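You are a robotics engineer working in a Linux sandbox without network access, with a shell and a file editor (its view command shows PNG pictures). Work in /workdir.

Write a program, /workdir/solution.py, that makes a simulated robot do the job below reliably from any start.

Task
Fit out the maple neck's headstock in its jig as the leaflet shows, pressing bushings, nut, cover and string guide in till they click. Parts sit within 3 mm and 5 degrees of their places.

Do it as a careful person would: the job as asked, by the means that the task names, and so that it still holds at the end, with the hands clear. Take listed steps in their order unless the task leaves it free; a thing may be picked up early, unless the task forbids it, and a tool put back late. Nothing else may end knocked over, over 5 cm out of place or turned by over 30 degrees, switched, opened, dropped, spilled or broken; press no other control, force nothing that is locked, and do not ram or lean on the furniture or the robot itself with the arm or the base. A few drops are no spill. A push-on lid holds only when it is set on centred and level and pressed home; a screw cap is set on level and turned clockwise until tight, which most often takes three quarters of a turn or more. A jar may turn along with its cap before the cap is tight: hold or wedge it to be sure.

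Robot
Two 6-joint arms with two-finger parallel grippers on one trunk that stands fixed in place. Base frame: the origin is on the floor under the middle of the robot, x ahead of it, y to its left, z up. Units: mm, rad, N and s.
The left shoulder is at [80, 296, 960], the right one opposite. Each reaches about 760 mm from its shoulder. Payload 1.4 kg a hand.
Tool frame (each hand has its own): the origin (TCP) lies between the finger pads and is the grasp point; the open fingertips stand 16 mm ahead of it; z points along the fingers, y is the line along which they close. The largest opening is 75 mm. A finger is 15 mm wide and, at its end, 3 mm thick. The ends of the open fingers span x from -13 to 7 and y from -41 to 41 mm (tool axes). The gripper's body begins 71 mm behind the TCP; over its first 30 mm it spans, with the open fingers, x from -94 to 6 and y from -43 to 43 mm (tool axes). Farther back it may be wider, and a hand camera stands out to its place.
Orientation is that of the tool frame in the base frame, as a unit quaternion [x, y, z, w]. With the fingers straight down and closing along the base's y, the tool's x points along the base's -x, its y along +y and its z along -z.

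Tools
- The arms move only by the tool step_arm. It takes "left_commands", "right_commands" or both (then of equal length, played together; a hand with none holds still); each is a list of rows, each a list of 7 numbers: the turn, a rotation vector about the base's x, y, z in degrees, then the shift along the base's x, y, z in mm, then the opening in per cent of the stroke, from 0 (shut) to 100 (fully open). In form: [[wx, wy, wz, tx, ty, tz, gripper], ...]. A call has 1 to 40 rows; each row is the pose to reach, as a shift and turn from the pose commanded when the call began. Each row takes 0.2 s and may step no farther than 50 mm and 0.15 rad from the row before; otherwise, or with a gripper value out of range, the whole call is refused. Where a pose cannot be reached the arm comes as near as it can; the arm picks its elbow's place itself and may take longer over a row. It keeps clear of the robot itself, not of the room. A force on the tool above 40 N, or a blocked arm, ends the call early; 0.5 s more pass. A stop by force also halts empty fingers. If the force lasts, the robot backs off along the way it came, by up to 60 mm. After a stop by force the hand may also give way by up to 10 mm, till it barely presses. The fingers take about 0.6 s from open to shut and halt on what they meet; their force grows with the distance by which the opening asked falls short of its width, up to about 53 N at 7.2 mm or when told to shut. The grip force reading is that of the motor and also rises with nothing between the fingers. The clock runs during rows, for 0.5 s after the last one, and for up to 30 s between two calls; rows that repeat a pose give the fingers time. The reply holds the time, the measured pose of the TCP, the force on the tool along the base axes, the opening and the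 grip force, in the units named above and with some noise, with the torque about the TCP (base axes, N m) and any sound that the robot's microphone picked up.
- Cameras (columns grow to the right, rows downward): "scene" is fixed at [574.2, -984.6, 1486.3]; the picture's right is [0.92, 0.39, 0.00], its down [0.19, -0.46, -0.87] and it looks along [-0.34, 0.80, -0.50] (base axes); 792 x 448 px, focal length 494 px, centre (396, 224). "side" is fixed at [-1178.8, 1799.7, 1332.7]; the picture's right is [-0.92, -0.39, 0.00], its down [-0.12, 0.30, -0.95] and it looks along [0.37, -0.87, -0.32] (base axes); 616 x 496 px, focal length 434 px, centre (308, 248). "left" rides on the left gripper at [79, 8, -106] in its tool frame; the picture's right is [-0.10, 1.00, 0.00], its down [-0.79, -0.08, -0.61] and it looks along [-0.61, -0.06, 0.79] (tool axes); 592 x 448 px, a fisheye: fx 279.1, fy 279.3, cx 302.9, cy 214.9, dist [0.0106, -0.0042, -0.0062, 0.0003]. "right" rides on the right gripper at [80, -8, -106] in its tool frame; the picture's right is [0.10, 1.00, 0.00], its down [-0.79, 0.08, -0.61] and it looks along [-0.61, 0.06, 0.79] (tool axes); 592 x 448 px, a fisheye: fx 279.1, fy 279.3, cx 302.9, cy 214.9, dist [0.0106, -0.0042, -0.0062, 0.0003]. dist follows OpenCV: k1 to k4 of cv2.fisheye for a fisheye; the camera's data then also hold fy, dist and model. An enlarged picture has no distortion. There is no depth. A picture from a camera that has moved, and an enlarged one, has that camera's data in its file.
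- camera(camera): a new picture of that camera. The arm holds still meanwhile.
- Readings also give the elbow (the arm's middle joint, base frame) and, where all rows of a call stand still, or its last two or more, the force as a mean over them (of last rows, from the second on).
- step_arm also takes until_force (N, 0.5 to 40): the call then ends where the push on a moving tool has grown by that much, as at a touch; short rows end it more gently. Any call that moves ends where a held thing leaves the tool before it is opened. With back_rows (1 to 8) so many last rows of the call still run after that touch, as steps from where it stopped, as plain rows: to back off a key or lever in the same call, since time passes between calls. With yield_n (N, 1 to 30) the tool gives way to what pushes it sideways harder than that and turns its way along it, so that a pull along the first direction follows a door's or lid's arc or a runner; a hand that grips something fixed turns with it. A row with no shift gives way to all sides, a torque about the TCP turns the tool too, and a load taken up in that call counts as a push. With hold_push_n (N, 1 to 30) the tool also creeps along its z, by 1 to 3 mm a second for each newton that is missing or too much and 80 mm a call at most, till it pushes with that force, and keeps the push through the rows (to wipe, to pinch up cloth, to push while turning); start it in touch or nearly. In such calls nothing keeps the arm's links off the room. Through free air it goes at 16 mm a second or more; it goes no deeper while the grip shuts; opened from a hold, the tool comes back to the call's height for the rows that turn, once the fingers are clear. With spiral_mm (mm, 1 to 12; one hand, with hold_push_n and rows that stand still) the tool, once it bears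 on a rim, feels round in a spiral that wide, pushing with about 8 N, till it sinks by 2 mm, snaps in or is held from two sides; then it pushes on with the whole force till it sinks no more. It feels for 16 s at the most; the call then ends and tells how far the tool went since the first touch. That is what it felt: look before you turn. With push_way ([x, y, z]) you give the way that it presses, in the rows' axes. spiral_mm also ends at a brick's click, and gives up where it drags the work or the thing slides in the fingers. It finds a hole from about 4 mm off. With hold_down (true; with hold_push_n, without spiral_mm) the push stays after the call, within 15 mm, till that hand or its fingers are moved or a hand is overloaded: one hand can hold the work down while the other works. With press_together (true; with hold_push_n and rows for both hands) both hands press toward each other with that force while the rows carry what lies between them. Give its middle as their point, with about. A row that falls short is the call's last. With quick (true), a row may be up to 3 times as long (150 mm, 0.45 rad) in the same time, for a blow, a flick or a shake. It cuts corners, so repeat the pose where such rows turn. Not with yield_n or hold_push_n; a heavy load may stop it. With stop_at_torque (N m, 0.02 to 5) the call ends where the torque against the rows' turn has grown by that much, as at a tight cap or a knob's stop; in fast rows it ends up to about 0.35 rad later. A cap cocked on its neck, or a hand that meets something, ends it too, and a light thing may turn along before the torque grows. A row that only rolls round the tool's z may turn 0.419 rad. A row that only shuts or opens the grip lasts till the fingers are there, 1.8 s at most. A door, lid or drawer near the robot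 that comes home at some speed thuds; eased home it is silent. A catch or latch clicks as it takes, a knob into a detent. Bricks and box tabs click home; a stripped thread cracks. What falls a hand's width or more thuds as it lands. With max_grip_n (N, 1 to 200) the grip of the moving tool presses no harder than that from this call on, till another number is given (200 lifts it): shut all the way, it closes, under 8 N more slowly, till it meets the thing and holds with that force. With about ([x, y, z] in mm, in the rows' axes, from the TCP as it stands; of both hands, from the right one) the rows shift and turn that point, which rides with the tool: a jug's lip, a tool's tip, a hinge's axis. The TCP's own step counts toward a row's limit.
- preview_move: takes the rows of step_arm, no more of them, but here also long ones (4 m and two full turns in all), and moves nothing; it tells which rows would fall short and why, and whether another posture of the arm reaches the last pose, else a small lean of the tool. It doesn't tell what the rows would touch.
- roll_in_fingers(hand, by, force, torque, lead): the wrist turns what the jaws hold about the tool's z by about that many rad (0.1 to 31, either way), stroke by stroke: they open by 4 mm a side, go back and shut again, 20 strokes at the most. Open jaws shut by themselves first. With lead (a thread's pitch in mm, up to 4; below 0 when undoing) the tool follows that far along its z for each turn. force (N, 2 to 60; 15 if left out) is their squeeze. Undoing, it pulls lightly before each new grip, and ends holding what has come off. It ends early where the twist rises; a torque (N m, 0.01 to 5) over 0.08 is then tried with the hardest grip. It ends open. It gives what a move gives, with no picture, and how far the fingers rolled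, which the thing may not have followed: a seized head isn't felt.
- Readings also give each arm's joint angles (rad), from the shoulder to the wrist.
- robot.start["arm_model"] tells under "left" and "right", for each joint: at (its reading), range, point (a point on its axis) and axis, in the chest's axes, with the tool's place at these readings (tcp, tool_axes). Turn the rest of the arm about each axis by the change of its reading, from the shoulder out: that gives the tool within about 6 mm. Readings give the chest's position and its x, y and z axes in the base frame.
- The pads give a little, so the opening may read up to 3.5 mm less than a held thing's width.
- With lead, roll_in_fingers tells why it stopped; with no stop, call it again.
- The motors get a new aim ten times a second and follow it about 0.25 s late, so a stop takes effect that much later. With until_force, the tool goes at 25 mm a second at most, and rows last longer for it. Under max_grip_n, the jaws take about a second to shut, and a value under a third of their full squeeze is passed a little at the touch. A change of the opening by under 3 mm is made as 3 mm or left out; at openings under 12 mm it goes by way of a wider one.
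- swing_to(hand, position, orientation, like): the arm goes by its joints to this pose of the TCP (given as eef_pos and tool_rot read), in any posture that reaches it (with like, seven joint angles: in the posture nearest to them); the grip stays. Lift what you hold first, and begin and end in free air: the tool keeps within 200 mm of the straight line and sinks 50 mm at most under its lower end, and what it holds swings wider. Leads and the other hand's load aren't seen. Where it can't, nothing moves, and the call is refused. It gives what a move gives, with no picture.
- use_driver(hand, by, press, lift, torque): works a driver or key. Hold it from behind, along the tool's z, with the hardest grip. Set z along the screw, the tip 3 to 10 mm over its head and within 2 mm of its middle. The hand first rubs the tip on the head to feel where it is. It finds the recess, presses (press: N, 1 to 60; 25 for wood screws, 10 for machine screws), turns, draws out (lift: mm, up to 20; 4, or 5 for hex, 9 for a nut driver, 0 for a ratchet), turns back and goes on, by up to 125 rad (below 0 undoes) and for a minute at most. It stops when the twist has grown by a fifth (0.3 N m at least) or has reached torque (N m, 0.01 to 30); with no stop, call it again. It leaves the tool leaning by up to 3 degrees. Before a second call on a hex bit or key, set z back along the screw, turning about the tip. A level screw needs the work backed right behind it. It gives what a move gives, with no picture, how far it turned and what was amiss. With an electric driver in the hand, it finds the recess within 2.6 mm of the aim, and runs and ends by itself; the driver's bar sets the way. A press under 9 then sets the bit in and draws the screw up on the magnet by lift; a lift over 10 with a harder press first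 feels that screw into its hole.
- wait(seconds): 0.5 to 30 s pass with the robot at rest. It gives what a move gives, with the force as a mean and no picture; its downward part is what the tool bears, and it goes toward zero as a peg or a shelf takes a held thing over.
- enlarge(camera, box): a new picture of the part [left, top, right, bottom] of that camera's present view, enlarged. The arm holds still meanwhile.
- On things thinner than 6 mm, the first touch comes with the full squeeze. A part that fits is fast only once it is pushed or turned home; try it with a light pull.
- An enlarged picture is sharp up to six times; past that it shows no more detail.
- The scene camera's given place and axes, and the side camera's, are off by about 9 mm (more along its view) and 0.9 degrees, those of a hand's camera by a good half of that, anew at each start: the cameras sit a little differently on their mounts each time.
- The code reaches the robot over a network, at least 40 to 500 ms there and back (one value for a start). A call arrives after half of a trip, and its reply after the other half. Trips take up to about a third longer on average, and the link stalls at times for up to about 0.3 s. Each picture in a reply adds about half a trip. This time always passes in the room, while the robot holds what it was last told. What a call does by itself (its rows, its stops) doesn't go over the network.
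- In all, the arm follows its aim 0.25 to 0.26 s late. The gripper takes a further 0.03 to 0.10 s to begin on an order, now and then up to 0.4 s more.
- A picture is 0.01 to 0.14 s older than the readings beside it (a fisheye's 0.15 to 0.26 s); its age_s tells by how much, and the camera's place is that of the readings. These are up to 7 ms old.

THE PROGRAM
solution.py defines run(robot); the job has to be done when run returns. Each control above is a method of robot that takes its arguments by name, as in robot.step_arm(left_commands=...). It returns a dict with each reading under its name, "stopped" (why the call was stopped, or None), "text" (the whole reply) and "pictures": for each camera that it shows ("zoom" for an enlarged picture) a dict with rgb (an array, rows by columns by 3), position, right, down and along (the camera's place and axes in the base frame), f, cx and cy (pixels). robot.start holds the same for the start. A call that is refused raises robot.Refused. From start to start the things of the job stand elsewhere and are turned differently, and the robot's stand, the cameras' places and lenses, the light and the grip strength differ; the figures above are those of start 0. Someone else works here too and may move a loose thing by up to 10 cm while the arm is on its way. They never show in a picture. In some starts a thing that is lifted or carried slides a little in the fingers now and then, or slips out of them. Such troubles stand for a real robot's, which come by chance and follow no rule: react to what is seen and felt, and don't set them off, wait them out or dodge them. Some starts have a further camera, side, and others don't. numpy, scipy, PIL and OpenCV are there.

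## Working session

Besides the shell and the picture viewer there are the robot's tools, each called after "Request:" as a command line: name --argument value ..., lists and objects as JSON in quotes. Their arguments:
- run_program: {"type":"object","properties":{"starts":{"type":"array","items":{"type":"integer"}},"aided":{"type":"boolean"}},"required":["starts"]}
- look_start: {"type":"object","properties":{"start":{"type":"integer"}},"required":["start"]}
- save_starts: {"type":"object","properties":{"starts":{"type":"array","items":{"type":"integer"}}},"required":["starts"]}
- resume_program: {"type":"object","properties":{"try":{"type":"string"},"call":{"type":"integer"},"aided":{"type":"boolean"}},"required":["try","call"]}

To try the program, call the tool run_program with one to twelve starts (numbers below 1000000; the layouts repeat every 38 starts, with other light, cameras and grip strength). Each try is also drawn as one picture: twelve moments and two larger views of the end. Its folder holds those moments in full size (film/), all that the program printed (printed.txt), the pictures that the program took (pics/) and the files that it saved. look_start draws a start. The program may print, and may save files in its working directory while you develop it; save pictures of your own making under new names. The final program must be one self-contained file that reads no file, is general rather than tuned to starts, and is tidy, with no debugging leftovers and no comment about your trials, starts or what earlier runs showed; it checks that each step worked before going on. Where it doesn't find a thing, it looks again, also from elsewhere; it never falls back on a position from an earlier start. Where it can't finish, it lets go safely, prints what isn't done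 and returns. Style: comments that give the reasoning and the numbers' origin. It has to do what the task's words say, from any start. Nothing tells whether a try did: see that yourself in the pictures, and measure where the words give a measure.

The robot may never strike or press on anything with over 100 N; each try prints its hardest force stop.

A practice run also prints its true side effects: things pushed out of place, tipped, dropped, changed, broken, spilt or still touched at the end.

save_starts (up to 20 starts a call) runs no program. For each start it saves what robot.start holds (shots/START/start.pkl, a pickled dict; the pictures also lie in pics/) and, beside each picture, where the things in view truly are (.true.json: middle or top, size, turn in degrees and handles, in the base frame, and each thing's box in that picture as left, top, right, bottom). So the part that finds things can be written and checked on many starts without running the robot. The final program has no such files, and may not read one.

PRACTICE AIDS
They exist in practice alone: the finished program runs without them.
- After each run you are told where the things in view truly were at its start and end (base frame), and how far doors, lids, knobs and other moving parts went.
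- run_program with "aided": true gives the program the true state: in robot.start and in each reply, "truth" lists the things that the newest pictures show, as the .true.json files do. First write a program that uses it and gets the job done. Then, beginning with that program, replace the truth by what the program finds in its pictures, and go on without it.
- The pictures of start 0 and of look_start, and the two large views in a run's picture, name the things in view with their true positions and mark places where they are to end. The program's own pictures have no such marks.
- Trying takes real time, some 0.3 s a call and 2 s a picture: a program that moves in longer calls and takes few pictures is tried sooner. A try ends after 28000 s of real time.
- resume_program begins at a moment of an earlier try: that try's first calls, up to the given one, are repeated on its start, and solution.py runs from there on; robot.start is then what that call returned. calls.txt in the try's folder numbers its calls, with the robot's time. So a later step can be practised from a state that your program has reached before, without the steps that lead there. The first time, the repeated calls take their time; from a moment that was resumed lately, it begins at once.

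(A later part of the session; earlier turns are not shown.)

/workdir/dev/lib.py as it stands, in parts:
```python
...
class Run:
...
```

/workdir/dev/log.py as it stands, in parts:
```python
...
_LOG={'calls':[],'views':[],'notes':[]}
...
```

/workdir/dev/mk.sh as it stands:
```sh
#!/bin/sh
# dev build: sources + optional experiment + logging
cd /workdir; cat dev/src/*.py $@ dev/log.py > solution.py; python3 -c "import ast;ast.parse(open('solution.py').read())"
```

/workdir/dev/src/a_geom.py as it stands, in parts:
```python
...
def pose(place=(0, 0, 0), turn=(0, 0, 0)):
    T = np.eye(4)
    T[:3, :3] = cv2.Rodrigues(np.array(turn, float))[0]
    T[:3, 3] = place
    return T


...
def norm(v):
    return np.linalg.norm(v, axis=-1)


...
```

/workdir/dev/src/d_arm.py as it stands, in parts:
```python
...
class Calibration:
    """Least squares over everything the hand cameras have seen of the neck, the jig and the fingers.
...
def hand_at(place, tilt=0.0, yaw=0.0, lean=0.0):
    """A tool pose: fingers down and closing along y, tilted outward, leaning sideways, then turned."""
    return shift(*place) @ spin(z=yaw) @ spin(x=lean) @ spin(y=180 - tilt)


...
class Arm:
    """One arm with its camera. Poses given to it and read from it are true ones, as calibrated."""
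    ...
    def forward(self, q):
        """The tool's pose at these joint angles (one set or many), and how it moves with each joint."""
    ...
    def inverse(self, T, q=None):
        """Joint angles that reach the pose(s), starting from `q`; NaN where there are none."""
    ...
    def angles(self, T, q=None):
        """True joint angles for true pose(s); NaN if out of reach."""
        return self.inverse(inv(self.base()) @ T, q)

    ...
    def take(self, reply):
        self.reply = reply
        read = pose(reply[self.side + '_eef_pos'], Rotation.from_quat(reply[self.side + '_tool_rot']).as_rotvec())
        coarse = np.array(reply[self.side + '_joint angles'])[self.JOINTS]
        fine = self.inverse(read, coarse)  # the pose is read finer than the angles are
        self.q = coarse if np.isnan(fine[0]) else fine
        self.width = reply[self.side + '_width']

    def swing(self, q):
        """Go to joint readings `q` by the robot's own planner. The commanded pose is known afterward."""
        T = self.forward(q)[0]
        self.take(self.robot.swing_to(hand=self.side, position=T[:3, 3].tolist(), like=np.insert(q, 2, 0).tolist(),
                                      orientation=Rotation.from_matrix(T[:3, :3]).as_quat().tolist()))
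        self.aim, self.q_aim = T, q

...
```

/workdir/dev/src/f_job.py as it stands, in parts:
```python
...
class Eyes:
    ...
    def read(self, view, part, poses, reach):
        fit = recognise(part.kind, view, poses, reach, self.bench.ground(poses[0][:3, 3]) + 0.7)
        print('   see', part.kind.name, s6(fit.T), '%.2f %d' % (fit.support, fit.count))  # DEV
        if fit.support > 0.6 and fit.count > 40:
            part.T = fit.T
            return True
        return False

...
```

```bash
cd /workdir; cat dev/arm3.py | head -50; cat > dev/t.py <<'E'
exec(open('dev/lib.py').read())
for run in ('runs/024_start5','runs/023_start0'):
  r=Run(run)
  class Rb: start=dict(r.log['start'])
  for c in Rb.start['pictures'].values(): c['rgb']=np.zeros((448,592,3),'u1')
  A=Arm(Rb,'right',Calibration());aim=None;D=[]
  for n,(name,kw,rep) in enumerate(r.log['calls'],1):
    if name=='swing_to' and kw['hand']=='right': aim=pose(kw['position'],Rotation.from_quat(kw['orientation']).as_rotvec());A.take(rep);qa=A.inverse(aim,A.q)
    if name=='step_arm' and 'right_commands' in kw:
        Q=[];q=qa
        for row in np.array(kw['right_commands']):
            T=pose(turn=np.radians(row[:3]))@aim;T[:3,3]=aim[:3,3]+row[3:6];q=A.inverse(T,q);Q.append(q)
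        aim=T;q0,qa0=A.q,qa;A.take(rep);qa=Q[-1]
        Q=np.array([qa0]+Q);d=Q[-1]-Q[max(0,len(Q)-5)]
        if len(Q)>4 and norm(np.array(rep['right_contact_force']))<30 and not (len(Q)==9 and abs(qa-q0)[0]<1e-3): D.append((n,d,qa-A.q,A.forward(A.q)[1]))
  d=np.array([x[1] for x in D]);L=np.array([x[2] for x in D])*1e3
  for j in range(6):
    for sg in (1,-1):
        m=d[:,j]*sg>0.035;print(j,sg,m.sum(),'mean %.1f sd %.1f'%(L[m,j].mean(),L[m,j].std()) if m.any() else '',np.sort(L[m,j]).round(0)[:30])
E
python3 dev/t.py
```

```text
import sys; sys.path.insert(0,'dev')
from ortho import *
from scipy.optimize import least_squares
np.set_printoptions(precision=2,suppress=True,linewidth=170)
for h in ('right','left'):
    K=Kin(st,h);vs=[v for v in V if v['h']==h]
    Rt=R.from_quat(st[h+'_tool_rot']).as_matrix();mR=Rt.T@camR(st['pictures'][h]);mp=np.array([79.5,-8 if h=='right' else 8,-106.4])
    for v in vs:
        q0=np.array(v['r'][h+'_joint angles'])[[0,1,3,4,5,6]]
        v['q'],e=K.ik(np.array(v['r'][h+'_eef_pos']),R.from_quat(v['r'][h+'_tool_rot']).as_matrix(),q0)
        v['qc']=K.ik(v['cp'],v['cR'],q0)[0]
        p,Rm,P,A=K.fk(v['q'],True);com=p+Rm@[-44,0,-100]
        v['tau']=-np.cross(A,com-P)[:,2]/100
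    print(h,'q range',np.min([v['q'] for v in vs],0),np.max([v['q'] for v in vs],0))
    def f(x,pri):
        r=[]
        for v in vs:
            q=v['q']+x[:6]*1e-3+x[18:24]*1e-3*v['tau']+x[24:30]*1e-3*np.tanh((v['qc']-v['q'])/0.003)+x[30:36]*1e-3*(v['q']-[0,.8,1.2,1,1.57,0])
            p,Rm,PP,A=K.fk(q,True)
            for j in range(3): d=PP[j+2]-PP[j+1];p=p+x[36+j]*d/np.linalg.norm(d)
            P=p+Rm@(mp+x[6:9]);RR=Rm@R.from_rotvec(x[9:12]*1e-3).as_matrix()@mR
            Q=R.from_rotvec(x[12:15]*1e-3).as_matrix();c=K.pt[0];P=Q@(P-c)*(1+x[39]*1e-3)+c+x[15:18];RR=Q@RR
            w=R.from_matrix(RR@v['Rt'].T).as_rotvec();a=v['Rt'][:,2]*160
            r.append(np.r_[P-v['P']+np.cross(w,a),w*200]/.3)
        return np.r_[np.ravel(r),x/pri]
    base=np.r_[[25]*6,[5]*3,[15]*3,[1]*3,[1]*3,[3]*12,[1e-3]*10]
    for name,idx,val in (('none',[],0),('tilt',[12,13,14],20),('shift',[15,16,17],10),('both',[12,13,14,15,16,17],20),('gain',list(range(30,36)),20),('link',[36,37,38],5),('scale',[39],20),('comp',list(range(18,24)),30)):
        pri=base.copy();pri[idx]=val
        s=least_squares(f,np.zeros(40),args=(pri,));r=s.fun[:-40].reshape(-1,6)*.3
        print(name,round(s.cost),r.std(0)*[1,1,1,5,5,5],s.x[idx],'off',s.x[:6].round(),'m',s.x[6:12].round(),'c',s.x[19:23].round(1))
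0 1 5 mean 3.9 sd 2.6 [1. 1. 4. 5. 8.]
0 -1 2 mean -6.5 sd 3.2 [-10.  -3.]
1 1 10 mean 13.4 sd 4.3 [ 6.  7. 10. 13. 13. 15. 16. 16. 19. 19.]
1 -1 6 mean -4.9 sd 13.8 [-19. -17. -12.  -8.  11.  17.]
2 1 16 mean 7.1 sd 10.5 [-16.  -6.  -3.  -1.  -0.   2.   5.   7.   7.   9.  13.  16.  17.  18.  19.  25.]
2 -1 10 mean -9.6 sd 8.9 [-26. -16. -15. -14. -11. -11.  -7.  -4.   3.   5.]
3 1 10 mean 8.5 sd 6.4 [-1.  1.  3.  7.  7.  8. 10. 14. 17. 19.]
3 -1 21 mean -7.4 sd 6.3 [-19. -14. -13. -13. -13. -12. -12. -11. -10. -10.  -9.  -8.  -7.  -4.  -4.  -3.  -3.  -3.  -1.   6.   6.]
4 1 3 mean 8.2 sd 2.2 [ 5.  9. 11.]
4 -1 2 mean -10.1 sd 1.0 [-11.  -9.]
5 1 7 mean 7.2 sd 2.4 [ 4.  4.  6.  8.  9.  9. 11.]
5 -1 10 mean -8.3 sd 3.1 [-13. -13. -11.  -9.  -8.  -8.  -6.  -6.  -5.  -4.]
0 1 3 mean 3.9 sd 2.7 [0. 5. 7.]
0 -1 2 mean -2.1 sd 1.9 [-4. -0.]
1 1 3 mean 20.1 sd 5.5 [15. 18. 28.]
1 -1 3 mean -14.9 sd 5.7 [-23. -12. -10.]
2 1 6 mean 12.8 sd 11.9 [ 5.  7.  7.  8. 11. 39.]
2 -1 5 mean -6.9 sd 11.6 [-17. -13. -12.  -8.  15.]
3 1 2 mean 11.5 sd 4.1 [ 7. 16.]
3 -1 4 mean -12.7 sd 8.1 [-24. -16.  -8.  -3.]
4 1 4 mean 10.1 sd 2.5 [ 7.  9. 11. 14.]
4 -1 3 mean -9.2 sd 0.8 [-10.  -9.  -8.]
5 1 9 mean 7.9 sd 2.7 [ 4.  4.  6.  7.  7.  9. 10. 12. 12.]
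5 -1 6 mean -7.4 sd 1.0 [-8. -8. -8. -8. -6. -5.]
```

```bash
cd /workdir; cat > dev/x7.py <<'E'

def run(robot):
    _LOG['talk']=0
    A=Arm(robot,'right',Calibration());A.swing(A.angles(hand_at((520,-250,850),10)))
    q0=A.q_aim.copy();E=np.eye(6)/1000
    def go(tag,q,n=2):
        A.run([q]*n);print(tag,((q-q0)*1e3).round(0),((A.q-q0)*1e3).round(1))
    for k in range(5): go('still',q0)
    for k in range(12): go('roll',q0+E[5]*2*(-1)**k)
    for j,st in ((2,5),(3,5),(4,5),(1,6)):
        for k in [*range(1,9),*range(7,-9,-1),*range(-7,1)]: go('j%d'%j,q0+E[j]*st*k)
E
dev/mk.sh dev/x7.py
```

```text
(no output)
```

Request:
run_program --starts '[5]' --aided true

```text
start 5: the program ran to its end; ended at 145 s after 146 calls; force stops 0; side effects: none; picture: runs/025_start5/film.png
truly, at the start (base frame, mm): fretted maple neck middle [307.0, 2.0, 753.0], turned -90.0 degrees; gold machine head middle [445.0, -334.0, 760.0], turned -18.0 degrees; gold machine head middle [453.0, -18.0, 760.0], turned 96.0 degrees; gold machine head middle [395.0, -259.0, 760.0], turned -86.0 degrees; gold machine head middle [392.0, -187.0, 760.0], turned 165.0 degrees; gold machine head middle [401.0, -122.0, 760.0], turned -62.0 degrees; gold machine head middle [469.0, -120.0, 760.0], turned -167.0 degrees; gold bushing middle [430.0, 362.0, 757.0], turned -78.0 degrees; gold bushing middle [430.0, 326.0, 757.0], turned -86.0 degrees; gold bushing middle [418.0, 292.0, 757.0], turned -94.0 degrees; gold bushing middle [418.0, 246.0, 757.0], turned -94.0 degrees; gold bushing middle [419.0, 209.0, 757.0], turned -96.0 degrees; gold bushing middle [415.0, 155.0, 757.0], turned -96.0 degrees; truss rod cover middle [425.0, 115.0, 753.0], turned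 -90.0 degrees; silver string guide middle [425.0, 73.0, 753.0], turned -90.0 degrees; white string nut middle [425.0, 37.0, 757.0], turned -90.0 degrees
truly, at the end (base frame, mm): fretted maple neck middle [307.0, 2.0, 753.0], turned -90.0 degrees; gold machine head middle [445.0, -334.0, 760.0], turned -18.0 degrees; gold machine head middle [453.0, -18.0, 760.0], turned 96.0 degrees; gold machine head middle [395.0, -259.0, 760.0], turned -86.0 degrees; gold machine head middle [392.0, -187.0, 760.0], turned 165.0 degrees; gold machine head middle [401.0, -122.0, 760.0], turned -62.0 degrees; gold machine head middle [469.0, -120.0, 760.0], turned -167.0 degrees; gold bushing middle [430.0, 362.0, 757.0], turned -78.0 degrees; gold bushing middle [430.0, 326.0, 757.0], turned -86.0 degrees; gold bushing middle [418.0, 292.0, 757.0], turned -94.0 degrees; gold bushing middle [418.0, 246.0, 757.0], turned -94.0 degrees; gold bushing middle [419.0, 209.0, 757.0], turned -96.0 degrees; gold bushing middle [415.0, 155.0, 757.0], turned -96.0 degrees; truss rod cover middle [425.0, 115.0, 753.0], turned -90.0 degrees; silver string guide middle [425.0, 73.0, 753.0], turned -90.0 degrees; white string nut middle [425.0, 37.0, 757.0], turned -90.0 degrees
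] [ -0.6  -2.5   2.9  -0.8 -26.3  -0.4]
j4 [  0.   0.   0.   0. -20.   0.] [ -0.1  -0.8  -2.3   3.1 -22.2  -0.2]
j4 [  0.   0.   0.   0. -15.   0.] [  0.1  -0.7  -2.1   2.8 -22.2  -0. ]
j4 [  0.   0.   0.   0. -10.   0.] [  0.2  -3.6   3.5  -5.6 -19.6  -0.1]
j4 [ 0.  0.  0.  0. -5.  0.] [ -0.2  -3.7   3.7  -5.7 -19.6  -0.5]
j4 [0. 0. 0. 0. 0. 0.] [  0.1  -2.1  -4.5   5.9 -10.1  -1. ]
j1 [0. 6. 0. 0. 0. 0.] [ -0.9  -1.2  -5.    5.4 -10.3  -2.1]
j1 [ 0. 12.  0.  0.  0.  0.] [ 1.   0.5 -6.9  5.8 -8.  -0.3]
j1 [ 0. 18.  0.  0.  0.  0.] [-0.1  2.  -8.   5.4 -8.   0.6]
j1 [ 0. 24.  0.  0.  0.  0.] [ 1.8 10.7 -4.   3.1 -6.9  0.4]
j1 [ 0. 30.  0.  0.  0.  0.] [-0.2 15.9 -1.7 -0.5 -7.6 -1.4]
j1 [ 0. 36.  0.  0.  0.  0.] [ 0.  24.3 -4.   3.6 -6.6 -1.2]
j1 [ 0. 42.  0.  0.  0.  0.] [-0.7 22.3  1.5 -3.9 -6.2 -0. ]
j1 [ 0. 48.  0.  0.  0.  0.] [ 0.1 32.3 -3.5  0.9 -7.2 -1.1]
j1 [ 0. 42.  0.  0.  0.  0.] [-0.  32.1 -1.9 -0.5 -7.3 -1.3]
j1 [ 0. 36.  0.  0.  0.  0.] [-0.4 32.5  1.5 -4.2 -7.3 -1.6]
j1 [ 0. 30.  0.  0.  0.  0.] [-0.9 29.3  6.1 -5.6 -7.4 -2.1]
j1 [ 0. 24.  0.  0.  0.  0.] [-2.2 30.2  3.6 -4.1 -7.4 -1.4]
j1 [ 0. 18.  0.  0.  0.  0.] [-1.2 29.7  3.3 -3.  -5.3 -0.6]
j1 [ 0. 12.  0.  0.  0.  0.] [-0.6 28.3  5.4 -3.7 -5.4 -2. ]
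j1 [0. 6. 0. 0. 0. 0.] [-1.  23.3  3.  -2.5 -6.6 -0.3]
j1 [0. 0. 0. 0. 0. 0.] [-0.3 24.4  1.1  0.3 -6.9 -1.6]
j1 [ 0. -6.  0.  0.  0.  0.] [ 0.6 16.5  1.4  0.  -5.9 -0.7]
j1 [  0. -12.   0.   0.   0.   0.] [-0.4  6.1  2.6 -0.9 -7.  -1.7]
j1 [  0. -18.   0.   0.   0.   0.] [ 0.1 -4.2  9.5 -5.7 -6.1 -1.4]
j1 [  0. -24.   0.   0.   0.   0.] [-0.3 -5.9  4.2 -0.6 -5.8  0.2]
j1 [  0. -30.   0.   0.   0.   0.] [-0.3 -6.4  0.2  3.9 -5.8  0.2]
j1 [  0. -36.   0.   0.   0.   0.] [  0.1 -13.   -7.4   8.1  -4.7   0.4]
j1 [  0. -42.   0.   0.   0.   0.] [  0.2 -19.6  -5.9   7.   -6.2  -1.3]
j1 [  0. -48.   0.   0.   0.   0.] [  0.2 -23.8  -9.4  10.6  -5.6   0.5]
j1 [  0. -42.   0.   0.   0.   0.] [  0.5 -30.8  -0.5   4.8  -5.4  -1.2]
j1 [  0. -36.   0.   0.   0.   0.] [  0.4 -31.1   2.3   6.2  -5.8  -1.2]
j1 [  0. -30.   0.   0.   0.   0.] [ -0.3 -31.1   3.2   5.4  -5.7   0. ]
j1 [  0. -24.   0.   0.   0.   0.] [  1.6 -29.    0.3   4.2  -5.4  -0.1]
j1 [  0. -18.   0.   0.   0.   0.] [  0.  -30.7   3.8   0.2  -7.4  -1.5]
j1 [  0. -12.   0.   0.   0.   0.] [ -0.  -29.7   4.4  -3.2  -5.1   0.2]
j1 [ 0. -6.  0.  0.  0.  0.] [  0.2 -15.5  -3.7   4.8  -6.7  -1.3]
j1 [0. 0. 0. 0. 0. 0.] [  0.7 -15.    2.3  -1.7  -6.6  -0.9]
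calls 146 pics 0 real 38 s cpu 1 s
```

```bash
cd /workdir; cat runs/025_start5/printed.txt | tr -s ' '
```

```text
still [0. 0. 0. 0. 0. 0.] [-4.8 -7.2 -0.4 6.8 -9.7 8.1]
still [0. 0. 0. 0. 0. 0.] [-4.6 -6.6 -1.3 7.2 -9.7 8.3]
still [0. 0. 0. 0. 0. 0.] [-4.6 -6.6 -1.3 7.2 -9.7 8.3]
still [0. 0. 0. 0. 0. 0.] [-4.4 -6.6 -1.4 7.3 -9.7 8.5]
still [0. 0. 0. 0. 0. 0.] [-4.4 -6.1 -2.3 7.6 -9.7 8.5]
roll [0. 0. 0. 0. 0. 2.] [-4.2 -6.1 -2.4 7.7 -9.6 8.7]
roll [ 0. 0. 0. 0. 0. -2.] [-4.2 -6.6 -1.8 7.6 -9.6 8.7]
roll [0. 0. 0. 0. 0. 2.] [-3.9 -6.6 -2.1 8. -9.6 8.9]
roll [ 0. 0. 0. 0. 0. -2.] [-4.2 -6.1 -2.6 8. -9.6 8.7]
roll [0. 0. 0. 0. 0. 2.] [-4.2 -6.1 -2.6 8. -9.6 8.7]
roll [ 0. 0. 0. 0. 0. -2.] [-4.5 -5.6 -2.8 7.7 -9.8 6.4]
roll [0. 0. 0. 0. 0. 2.] [-4.5 -5.6 -5.6 8.5 -9.6 6.3]
roll [ 0. 0. 0. 0. 0. -2.] [-4.3 -6.9 -3.3 5.5 -9.4 6.5]
roll [0. 0. 0. 0. 0. 2.] [-4.2 -6.9 -3.4 5.5 -9.6 4.7]
roll [ 0. 0. 0. 0. 0. -2.] [-3.9 -7.5 -1. 3.8 -9.5 4.9]
roll [0. 0. 0. 0. 0. 2.] [-3.7 -7. -1.9 4.2 -9.5 5.1]
roll [ 0. 0. 0. 0. 0. -2.] [-3.5 -6.9 -1.7 3.9 -9.4 5.3]
j2 [0. 0. 5. 0. 0. 0.] [-3.5 -7.1 -0.1 2.5 -9.4 5.3]
j2 [ 0. 0. 10. 0. 0. 0.] [-2.8 -8.6 13.8 -1.6 -6.2 5.7]
j2 [ 0. 0. 15. 0. 0. 0.] [-3.4 -8.2 19.9 -4. -6.7 5.3]
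j2 [ 0. 0. 20. 0. 0. 0.] [-3. -8.3 28.3 -6.1 -5.4 3.6]
j2 [ 0. 0. 25. 0. 0. 0.] [-2.8 -7.2 38.7 -7.7 -6.6 1.9]
j2 [ 0. 0. 30. 0. 0. 0.] [-3.4 -7.6 40.3 -8.9 -6.7 1.3]
j2 [ 0. 0. 35. 0. 0. 0.] [-2.6 -7.9 40.7 -9.1 -6.6 2.1]
j2 [ 0. 0. 40. 0. 0. 0.] [-5.1 -6.7 36.7 -2.3 -7.2 1.7]
j2 [ 0. 0. 35. 0. 0. 0.] [-2.8 -5. 28.9 6.1 -5.2 1.8]
j2 [ 0. 0. 30. 0. 0. 0.] [-5.9 -4. 23.5 8.7 -3.2 2.6]
j2 [ 0. 0. 25. 0. 0. 0.] [-3.2 -5.4 24.5 -1.2 -6.2 -0.6]
j2 [ 0. 0. 20. 0. 0. 0.] [-3.8 -5.5 24.7 -1.3 -6.1 0.9]
j2 [ 0. 0. 15. 0. 0. 0.] [-2.4 -4.3 10.2 4. -5.1 2.2]
j2 [ 0. 0. 10. 0. 0. 0.] [-2.4 -3.6 0.5 6.9 -4.5 2.1]
j2 [0. 0. 5. 0. 0. 0.] [-2.4 -2.6 -0.9 7.3 -4.5 2. ]
j2 [0. 0. 0. 0. 0. 0.] [-2.7 -3.1 -0.9 -0.4 -5.9 -0.2]
j2 [ 0. 0. -5. 0. 0. 0.] [-2.7 -3.1 -0.9 -0.4 -5.9 -0.2]
j2 [ 0. 0. -10. 0. 0. 0.] [-2.9 -3.4 -1.9 -1. -5.7 -0.5]
j2 [ 0. 0. -15. 0. 0. 0.] [-3. -2.6 -4.1 0.4 -5.7 -0.5]
j2 [ 0. 0. -20. 0. 0. 0.] [ -2.6 -1.1 -16. 2.9 -4.8 -0.3]
j2 [ 0. 0. -25. 0. 0. 0.] [ -2.9 -3.9 -14.7 0.2 -4.3 1.4]
j2 [ 0. 0. -30. 0. 0. 0.] [ -2.8 0.1 -33.7 7.1 -5.6 -0.5]
j2 [ 0. 0. -35. 0. 0. 0.] [ -2. -2.4 -29.8 -2.2 -4.6 0.2]
j2 [ 0. 0. -40. 0. 0. 0.] [ -1.6 -2. -31.4 -1. -4.6 0.6]
j2 [ 0. 0. -35. 0. 0. 0.] [ -2.1 -1.7 -32.4 -0.4 -4.7 0.1]
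j2 [ 0. 0. -30. 0. 0. 0.] [ -1.6 -2. -31.4 -1. -4.6 0.6]
j2 [ 0. 0. -25. 0. 0. 0.] [ -2.2 -3.1 -29. -0.3 -4.9 0.1]
j2 [ 0. 0. -20. 0. 0. 0.] [ -1.6 -1.4 -24.6 1.7 -3.6 0.6]
j2 [ 0. 0. -15. 0. 0. 0.] [ -1.2 -4.1 -16.3 -4. -3.5 0.9]
j2 [ 0. 0. -10. 0. 0. 0.] [ -1.5 -0.3 -11.5 -0.4 -4.8 0.8]
j2 [ 0. 0. -5. 0. 0. 0.] [-0.1 -4.7 -0.5 -2.9 -3. 2.1]
j2 [0. 0. 0. 0. 0. 0.] [-0.1 -3.2 -2.7 -0.2 -3.2 2.1]
j3 [0. 0. 0. 5. 0. 0.] [-1.6 -4. 2.4 -0.7 -6. -1.1]
j3 [ 0. 0. 0. 10. 0. 0.] [-2.2 -2.3 2.6 5.5 -4.8 0.3]
j3 [ 0. 0. 0. 15. 0. 0.] [-2.6 -2.9 3.3 9.5 -5.3 -0. ]
j3 [ 0. 0. 0. 20. 0. 0.] [-1.5 -0.9 -0.1 16.9 -5.7 1.1]
j3 [ 0. 0. 0. 25. 0. 0.] [-1.9 -1.1 -0.2 17.2 -5.8 0.7]
j3 [ 0. 0. 0. 30. 0. 0.] [-1.2 -2.8 3.5 21.4 -4.3 1.3]
j3 [ 0. 0. 0. 35. 0. 0.] [-1.6 -2. 1. 31. -5.2 1.1]
j3 [ 0. 0. 0. 40. 0. 0.] [-1.7 -1.9 1.1 35. -5.7 1. ]
j3 [ 0. 0. 0. 35. 0. 0.] [-2.1 -3.7 3.4 32.3 -5.5 0.6]
j3 [ 0. 0. 0. 30. 0. 0.] [-1.7 -1.7 -1.2 28.9 -4.8 0.9]
j3 [ 0. 0. 0. 25. 0. 0.] [-1.4 -1.7 -1.3 29. -4.8 1.1]
j3 [ 0. 0. 0. 20. 0. 0.] [-0.8 -4.5 4.2 18.3 -3.9 1.7]
j3 [ 0. 0. 0. 15. 0. 0.] [-1.2 -4.5 4.7 17.9 -3.9 1.3]
j3 [ 0. 0. 0. 10. 0. 0.] [-1.5 -0.8 -2.3 19. -5.7 1.1]
j3 [0. 0. 0. 5. 0. 0.] [-1.3 -1.2 -1.7 16.8 -5.5 1.3]
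j3 [0. 0. 0. 0. 0. 0.] [-2.1 -1. -1.3 4.2 -4.4 0.3]
j3 [ 0. 0. 0. -5. 0. 0.] [-0.4 -4.8 4.2 -7.4 -3.1 1.8]
j3 [ 0. 0. 0. -10. 0. 0.] [ 0.1 -1.9 -1. -3.1 -3.2 2.3]
j3 [ 0. 0. 0. -15. 0. 0.] [-0. -0.1 -3. -6.9 -2.8 2.1]
j3 [ 0. 0. 0. -20. 0. 0.] [-0.1 0.7 -4.9 -5.8 -2.8 2.1]
j3 [ 0. 0. 0. -25. 0. 0.] [ 0.2 -1. -1.8 -9.2 -2.5 2.3]
j3 [ 0. 0. 0. -30. 0. 0.] [ 0.5 -2.8 2.8 -26.3 -3.2 0.6]
j3 [ 0. 0. 0. -35. 0. 0.] [ -0.3 -2.5 2.3 -26.1 -3.1 1.8]
j3 [ 0. 0. 0. -40. 0. 0.] [ -0.2 -0.9 -2.2 -25.1 -2.9 1.9]
j3 [ 0. 0. 0. -35. 0. 0.] [ -0.4 -0.4 -3. -24.8 -3. 1.6]
j3 [ 0. 0. 0. -30. 0. 0.] [ -0.5 -3.7 2.5 -31. -2.6 1.4]
j3 [ 0. 0. 0. -25. 0. 0.] [ -0. -2.2 0.1 -28.2 -2.9 -0. ]
j3 [ 0. 0. 0. -20. 0. 0.] [ -0.7 -0.6 -2.8 -20.7 -1.4 1.3]
j3 [ 0. 0. 0. -15. 0. 0.] [ 0.1 -2.3 0.6 -20.4 -1.5 2. ]
j3 [ 0. 0. 0. -10. 0. 0.] [ -0.2 -1. -1.7 -17.4 -1.8 1.8]
j3 [ 0. 0. 0. -5. 0. 0.] [ -0.9 -3.3 4.4 -19.5 -4.1 1.3]
j3 [0. 0. 0. 0. 0. 0.] [ -1.8 -3.6 4.5 -10.9 -3.1 0.4]
j4 [0. 0. 0. 0. 5. 0.] [ 0.4 -1.6 9.3 -7.4 0. 0.4]
j4 [ 0. 0. 0. 0. 10. 0.] [-0.4 -1.5 8. -6.2 0.1 1.6]
j4 [ 0. 0. 0. 0. 15. 0.] [-0.6 -3.4 10.8 -8.7 4.2 1. ]
j4 [ 0. 0. 0. 0. 20. 0.] [ 0.8 -1.7 7.8 -6.4 14.4 1.5]
j4 [ 0. 0. 0. 0. 25. 0.] [-0. -2. 8. -6.2 14.2 0.7]
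j4 [ 0. 0. 0. 0. 30. 0.] [ 1.5 -1.5 8. -5.7 24.2 -0.5]
j4 [ 0. 0. 0. 0. 35. 0.] [-0.1 -0.1 5.1 -4.2 24.1 -0.2]
j4 [ 0. 0. 0. 0. 40. 0.] [ 1.7 -1.3 3. -3.5 36.9 2.5]
j4 [ 0. 0. 0. 0. 35. 0.] [ 0.7 -1.8 3.4 -3.7 34.6 -0.4]
j4 [ 0. 0. 0. 0. 30. 0.] [ 0.9 -2.2 4.1 -4. 34.6 -0.1]
j4 [ 0. 0. 0. 0. 25. 0.] [-0.2 -1.2 3. -0.4 30.2 1.2]
j4 [ 0. 0. 0. 0. 20. 0.] [ 0.8 -2.4 5.2 -1.4 30.2 0.2]
j4 [ 0. 0. 0. 0. 15. 0.] [ 1.3 -2.3 5. -1.3 30.3 0.7]
j4 [ 0. 0. 0. 0. 10. 0.] [-1.3 -1.2 2.2 1.2 17.9 1.2]
j4 [0. 0. 0. 0. 5. 0.] [-0.4 -3.3 5.9 -2.4 18.3 2. ]
j4 [0. 0. 0. 0. 0. 0.] [-0.9 -1.6 2.8 -0.4 5.8 -1.4]
j4 [ 0. 0. 0. 0. -5. 0.] [ 0.7 -1.3 1.9 0.3 5.9 -1.9]
j4 [ 0. 0. 0. 0. -10. 0.] [-1.2 -0.6 1.2 1.3 -4.4 -0.8]
j4 [ 0. 0. 0. 0. -15. 0.] [-0.3 -1. 1.4 1.4 -4.3 0.1]
j4 [ 0. 0. 0. 0. -20. 0.] [ -2.4 -1.4 1.9 0.3 -14.5 -1.1]
j4 [ 0. 0. 0. 0. -25. 0.] [ -0.7 -2.8 5.1 -1.5 -14.4 -1.5]
j4 [ 0. 0. 0. 0. -30. 0.] [ -0.7 -2.8 4.8 -1.2 -14.4 -1.5]
j4 [ 0. 0. 0. 0. -35. 0.] [ -0.4 -1.2 2.1 0.9 -24.5 -0.2]
j4 [ 0. 0. 0. 0. -40. 0.] [ 0.6 -1.1 1.9 0.5 -28.4 -0.9]
j4 [ 0. 0. 0. 0. -35. 0.] [ -0.1 -0.3 0.6 1. -28.4 0.3]
j4 [ 0. 0. 0. 0. -30. 0.] [ 0.9 -0.1 -0.3 1.9 -26.4 -0.8]
j4 [ 0. 0. 0. 0. -25. 0.] [ -0.6 -2.5 2.9 -0.8 -26.3 -0.4]
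j4 [ 0. 0. 0. 0. -20. 0.] [ -0.1 -0.8 -2.3 3.1 -22.2 -0.2]
j4 [ 0. 0. 0. 0. -15. 0.] [ 0.1 -0.7 -2.1 2.8 -22.2 -0. ]
j4 [ 0. 0. 0. 0. -10. 0.] [ 0.2 -3.6 3.5 -5.6 -19.6 -0.1]
j4 [ 0. 0. 0. 0. -5. 0.] [ -0.2 -3.7 3.7 -5.7 -19.6 -0.5]
j4 [0. 0. 0. 0. 0. 0.] [ 0.1 -2.1 -4.5 5.9 -10.1 -1. ]
j1 [0. 6. 0. 0. 0. 0.] [ -0.9 -1.2 -5. 5.4 -10.3 -2.1]
j1 [ 0. 12. 0. 0. 0. 0.] [ 1. 0.5 -6.9 5.8 -8. -0.3]
j1 [ 0. 18. 0. 0. 0. 0.] [-0.1 2. -8. 5.4 -8. 0.6]
j1 [ 0. 24. 0. 0. 0. 0.] [ 1.8 10.7 -4. 3.1 -6.9 0.4]
j1 [ 0. 30. 0. 0. 0. 0.] [-0.2 15.9 -1.7 -0.5 -7.6 -1.4]
j1 [ 0. 36. 0. 0. 0. 0.] [ 0. 24.3 -4. 3.6 -6.6 -1.2]
j1 [ 0. 42. 0. 0. 0. 0.] [-0.7 22.3 1.5 -3.9 -6.2 -0. ]
j1 [ 0. 48. 0. 0. 0. 0.] [ 0.1 32.3 -3.5 0.9 -7.2 -1.1]
j1 [ 0. 42. 0. 0. 0. 0.] [-0. 32.1 -1.9 -0.5 -7.3 -1.3]
j1 [ 0. 36. 0. 0. 0. 0.] [-0.4 32.5 1.5 -4.2 -7.3 -1.6]
j1 [ 0. 30. 0. 0. 0. 0.] [-0.9 29.3 6.1 -5.6 -7.4 -2.1]
j1 [ 0. 24. 0. 0. 0. 0.] [-2.2 30.2 3.6 -4.1 -7.4 -1.4]
j1 [ 0. 18. 0. 0. 0. 0.] [-1.2 29.7 3.3 -3. -5.3 -0.6]
j1 [ 0. 12. 0. 0. 0. 0.] [-0.6 28.3 5.4 -3.7 -5.4 -2. ]
j1 [0. 6. 0. 0. 0. 0.] [-1. 23.3 3. -2.5 -6.6 -0.3]
j1 [0. 0. 0. 0. 0. 0.] [-0.3 24.4 1.1 0.3 -6.9 -1.6]
j1 [ 0. -6. 0. 0. 0. 0.] [ 0.6 16.5 1.4 0. -5.9 -0.7]
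j1 [ 0. -12. 0. 0. 0. 0.] [-0.4 6.1 2.6 -0.9 -7. -1.7]
j1 [ 0. -18. 0. 0. 0. 0.] [ 0.1 -4.2 9.5 -5.7 -6.1 -1.4]
j1 [ 0. -24. 0. 0. 0. 0.] [-0.3 -5.9 4.2 -0.6 -5.8 0.2]
j1 [ 0. -30. 0. 0. 0. 0.] [-0.3 -6.4 0.2 3.9 -5.8 0.2]
j1 [ 0. -36. 0. 0. 0. 0.] [ 0.1 -13. -7.4 8.1 -4.7 0.4]
j1 [ 0. -42. 0. 0. 0. 0.] [ 0.2 -19.6 -5.9 7. -6.2 -1.3]
j1 [ 0. -48. 0. 0. 0. 0.] [ 0.2 -23.8 -9.4 10.6 -5.6 0.5]
j1 [ 0. -42. 0. 0. 0. 0.] [ 0.5 -30.8 -0.5 4.8 -5.4 -1.2]
j1 [ 0. -36. 0. 0. 0. 0.] [ 0.4 -31.1 2.3 6.2 -5.8 -1.2]
j1 [ 0. -30. 0. 0. 0. 0.] [ -0.3 -31.1 3.2 5.4 -5.7 0. ]
j1 [ 0. -24. 0. 0. 0. 0.] [ 1.6 -29. 0.3 4.2 -5.4 -0.1]
j1 [ 0. -18. 0. 0. 0. 0.] [ 0. -30.7 3.8 0.2 -7.4 -1.5]
j1 [ 0. -12. 0. 0. 0. 0.] [ -0. -29.7 4.4 -3.2 -5.1 0.2]
j1 [ 0. -6. 0. 0. 0. 0.] [ 0.2 -15.5 -3.7 4.8 -6.7 -1.3]
j1 [0. 0. 0. 0. 0. 0.] [ 0.7 -15. 2.3 -1.7 -6.6 -0.9]
calls 146 pics 0 real 38 s cpu 1 s
```

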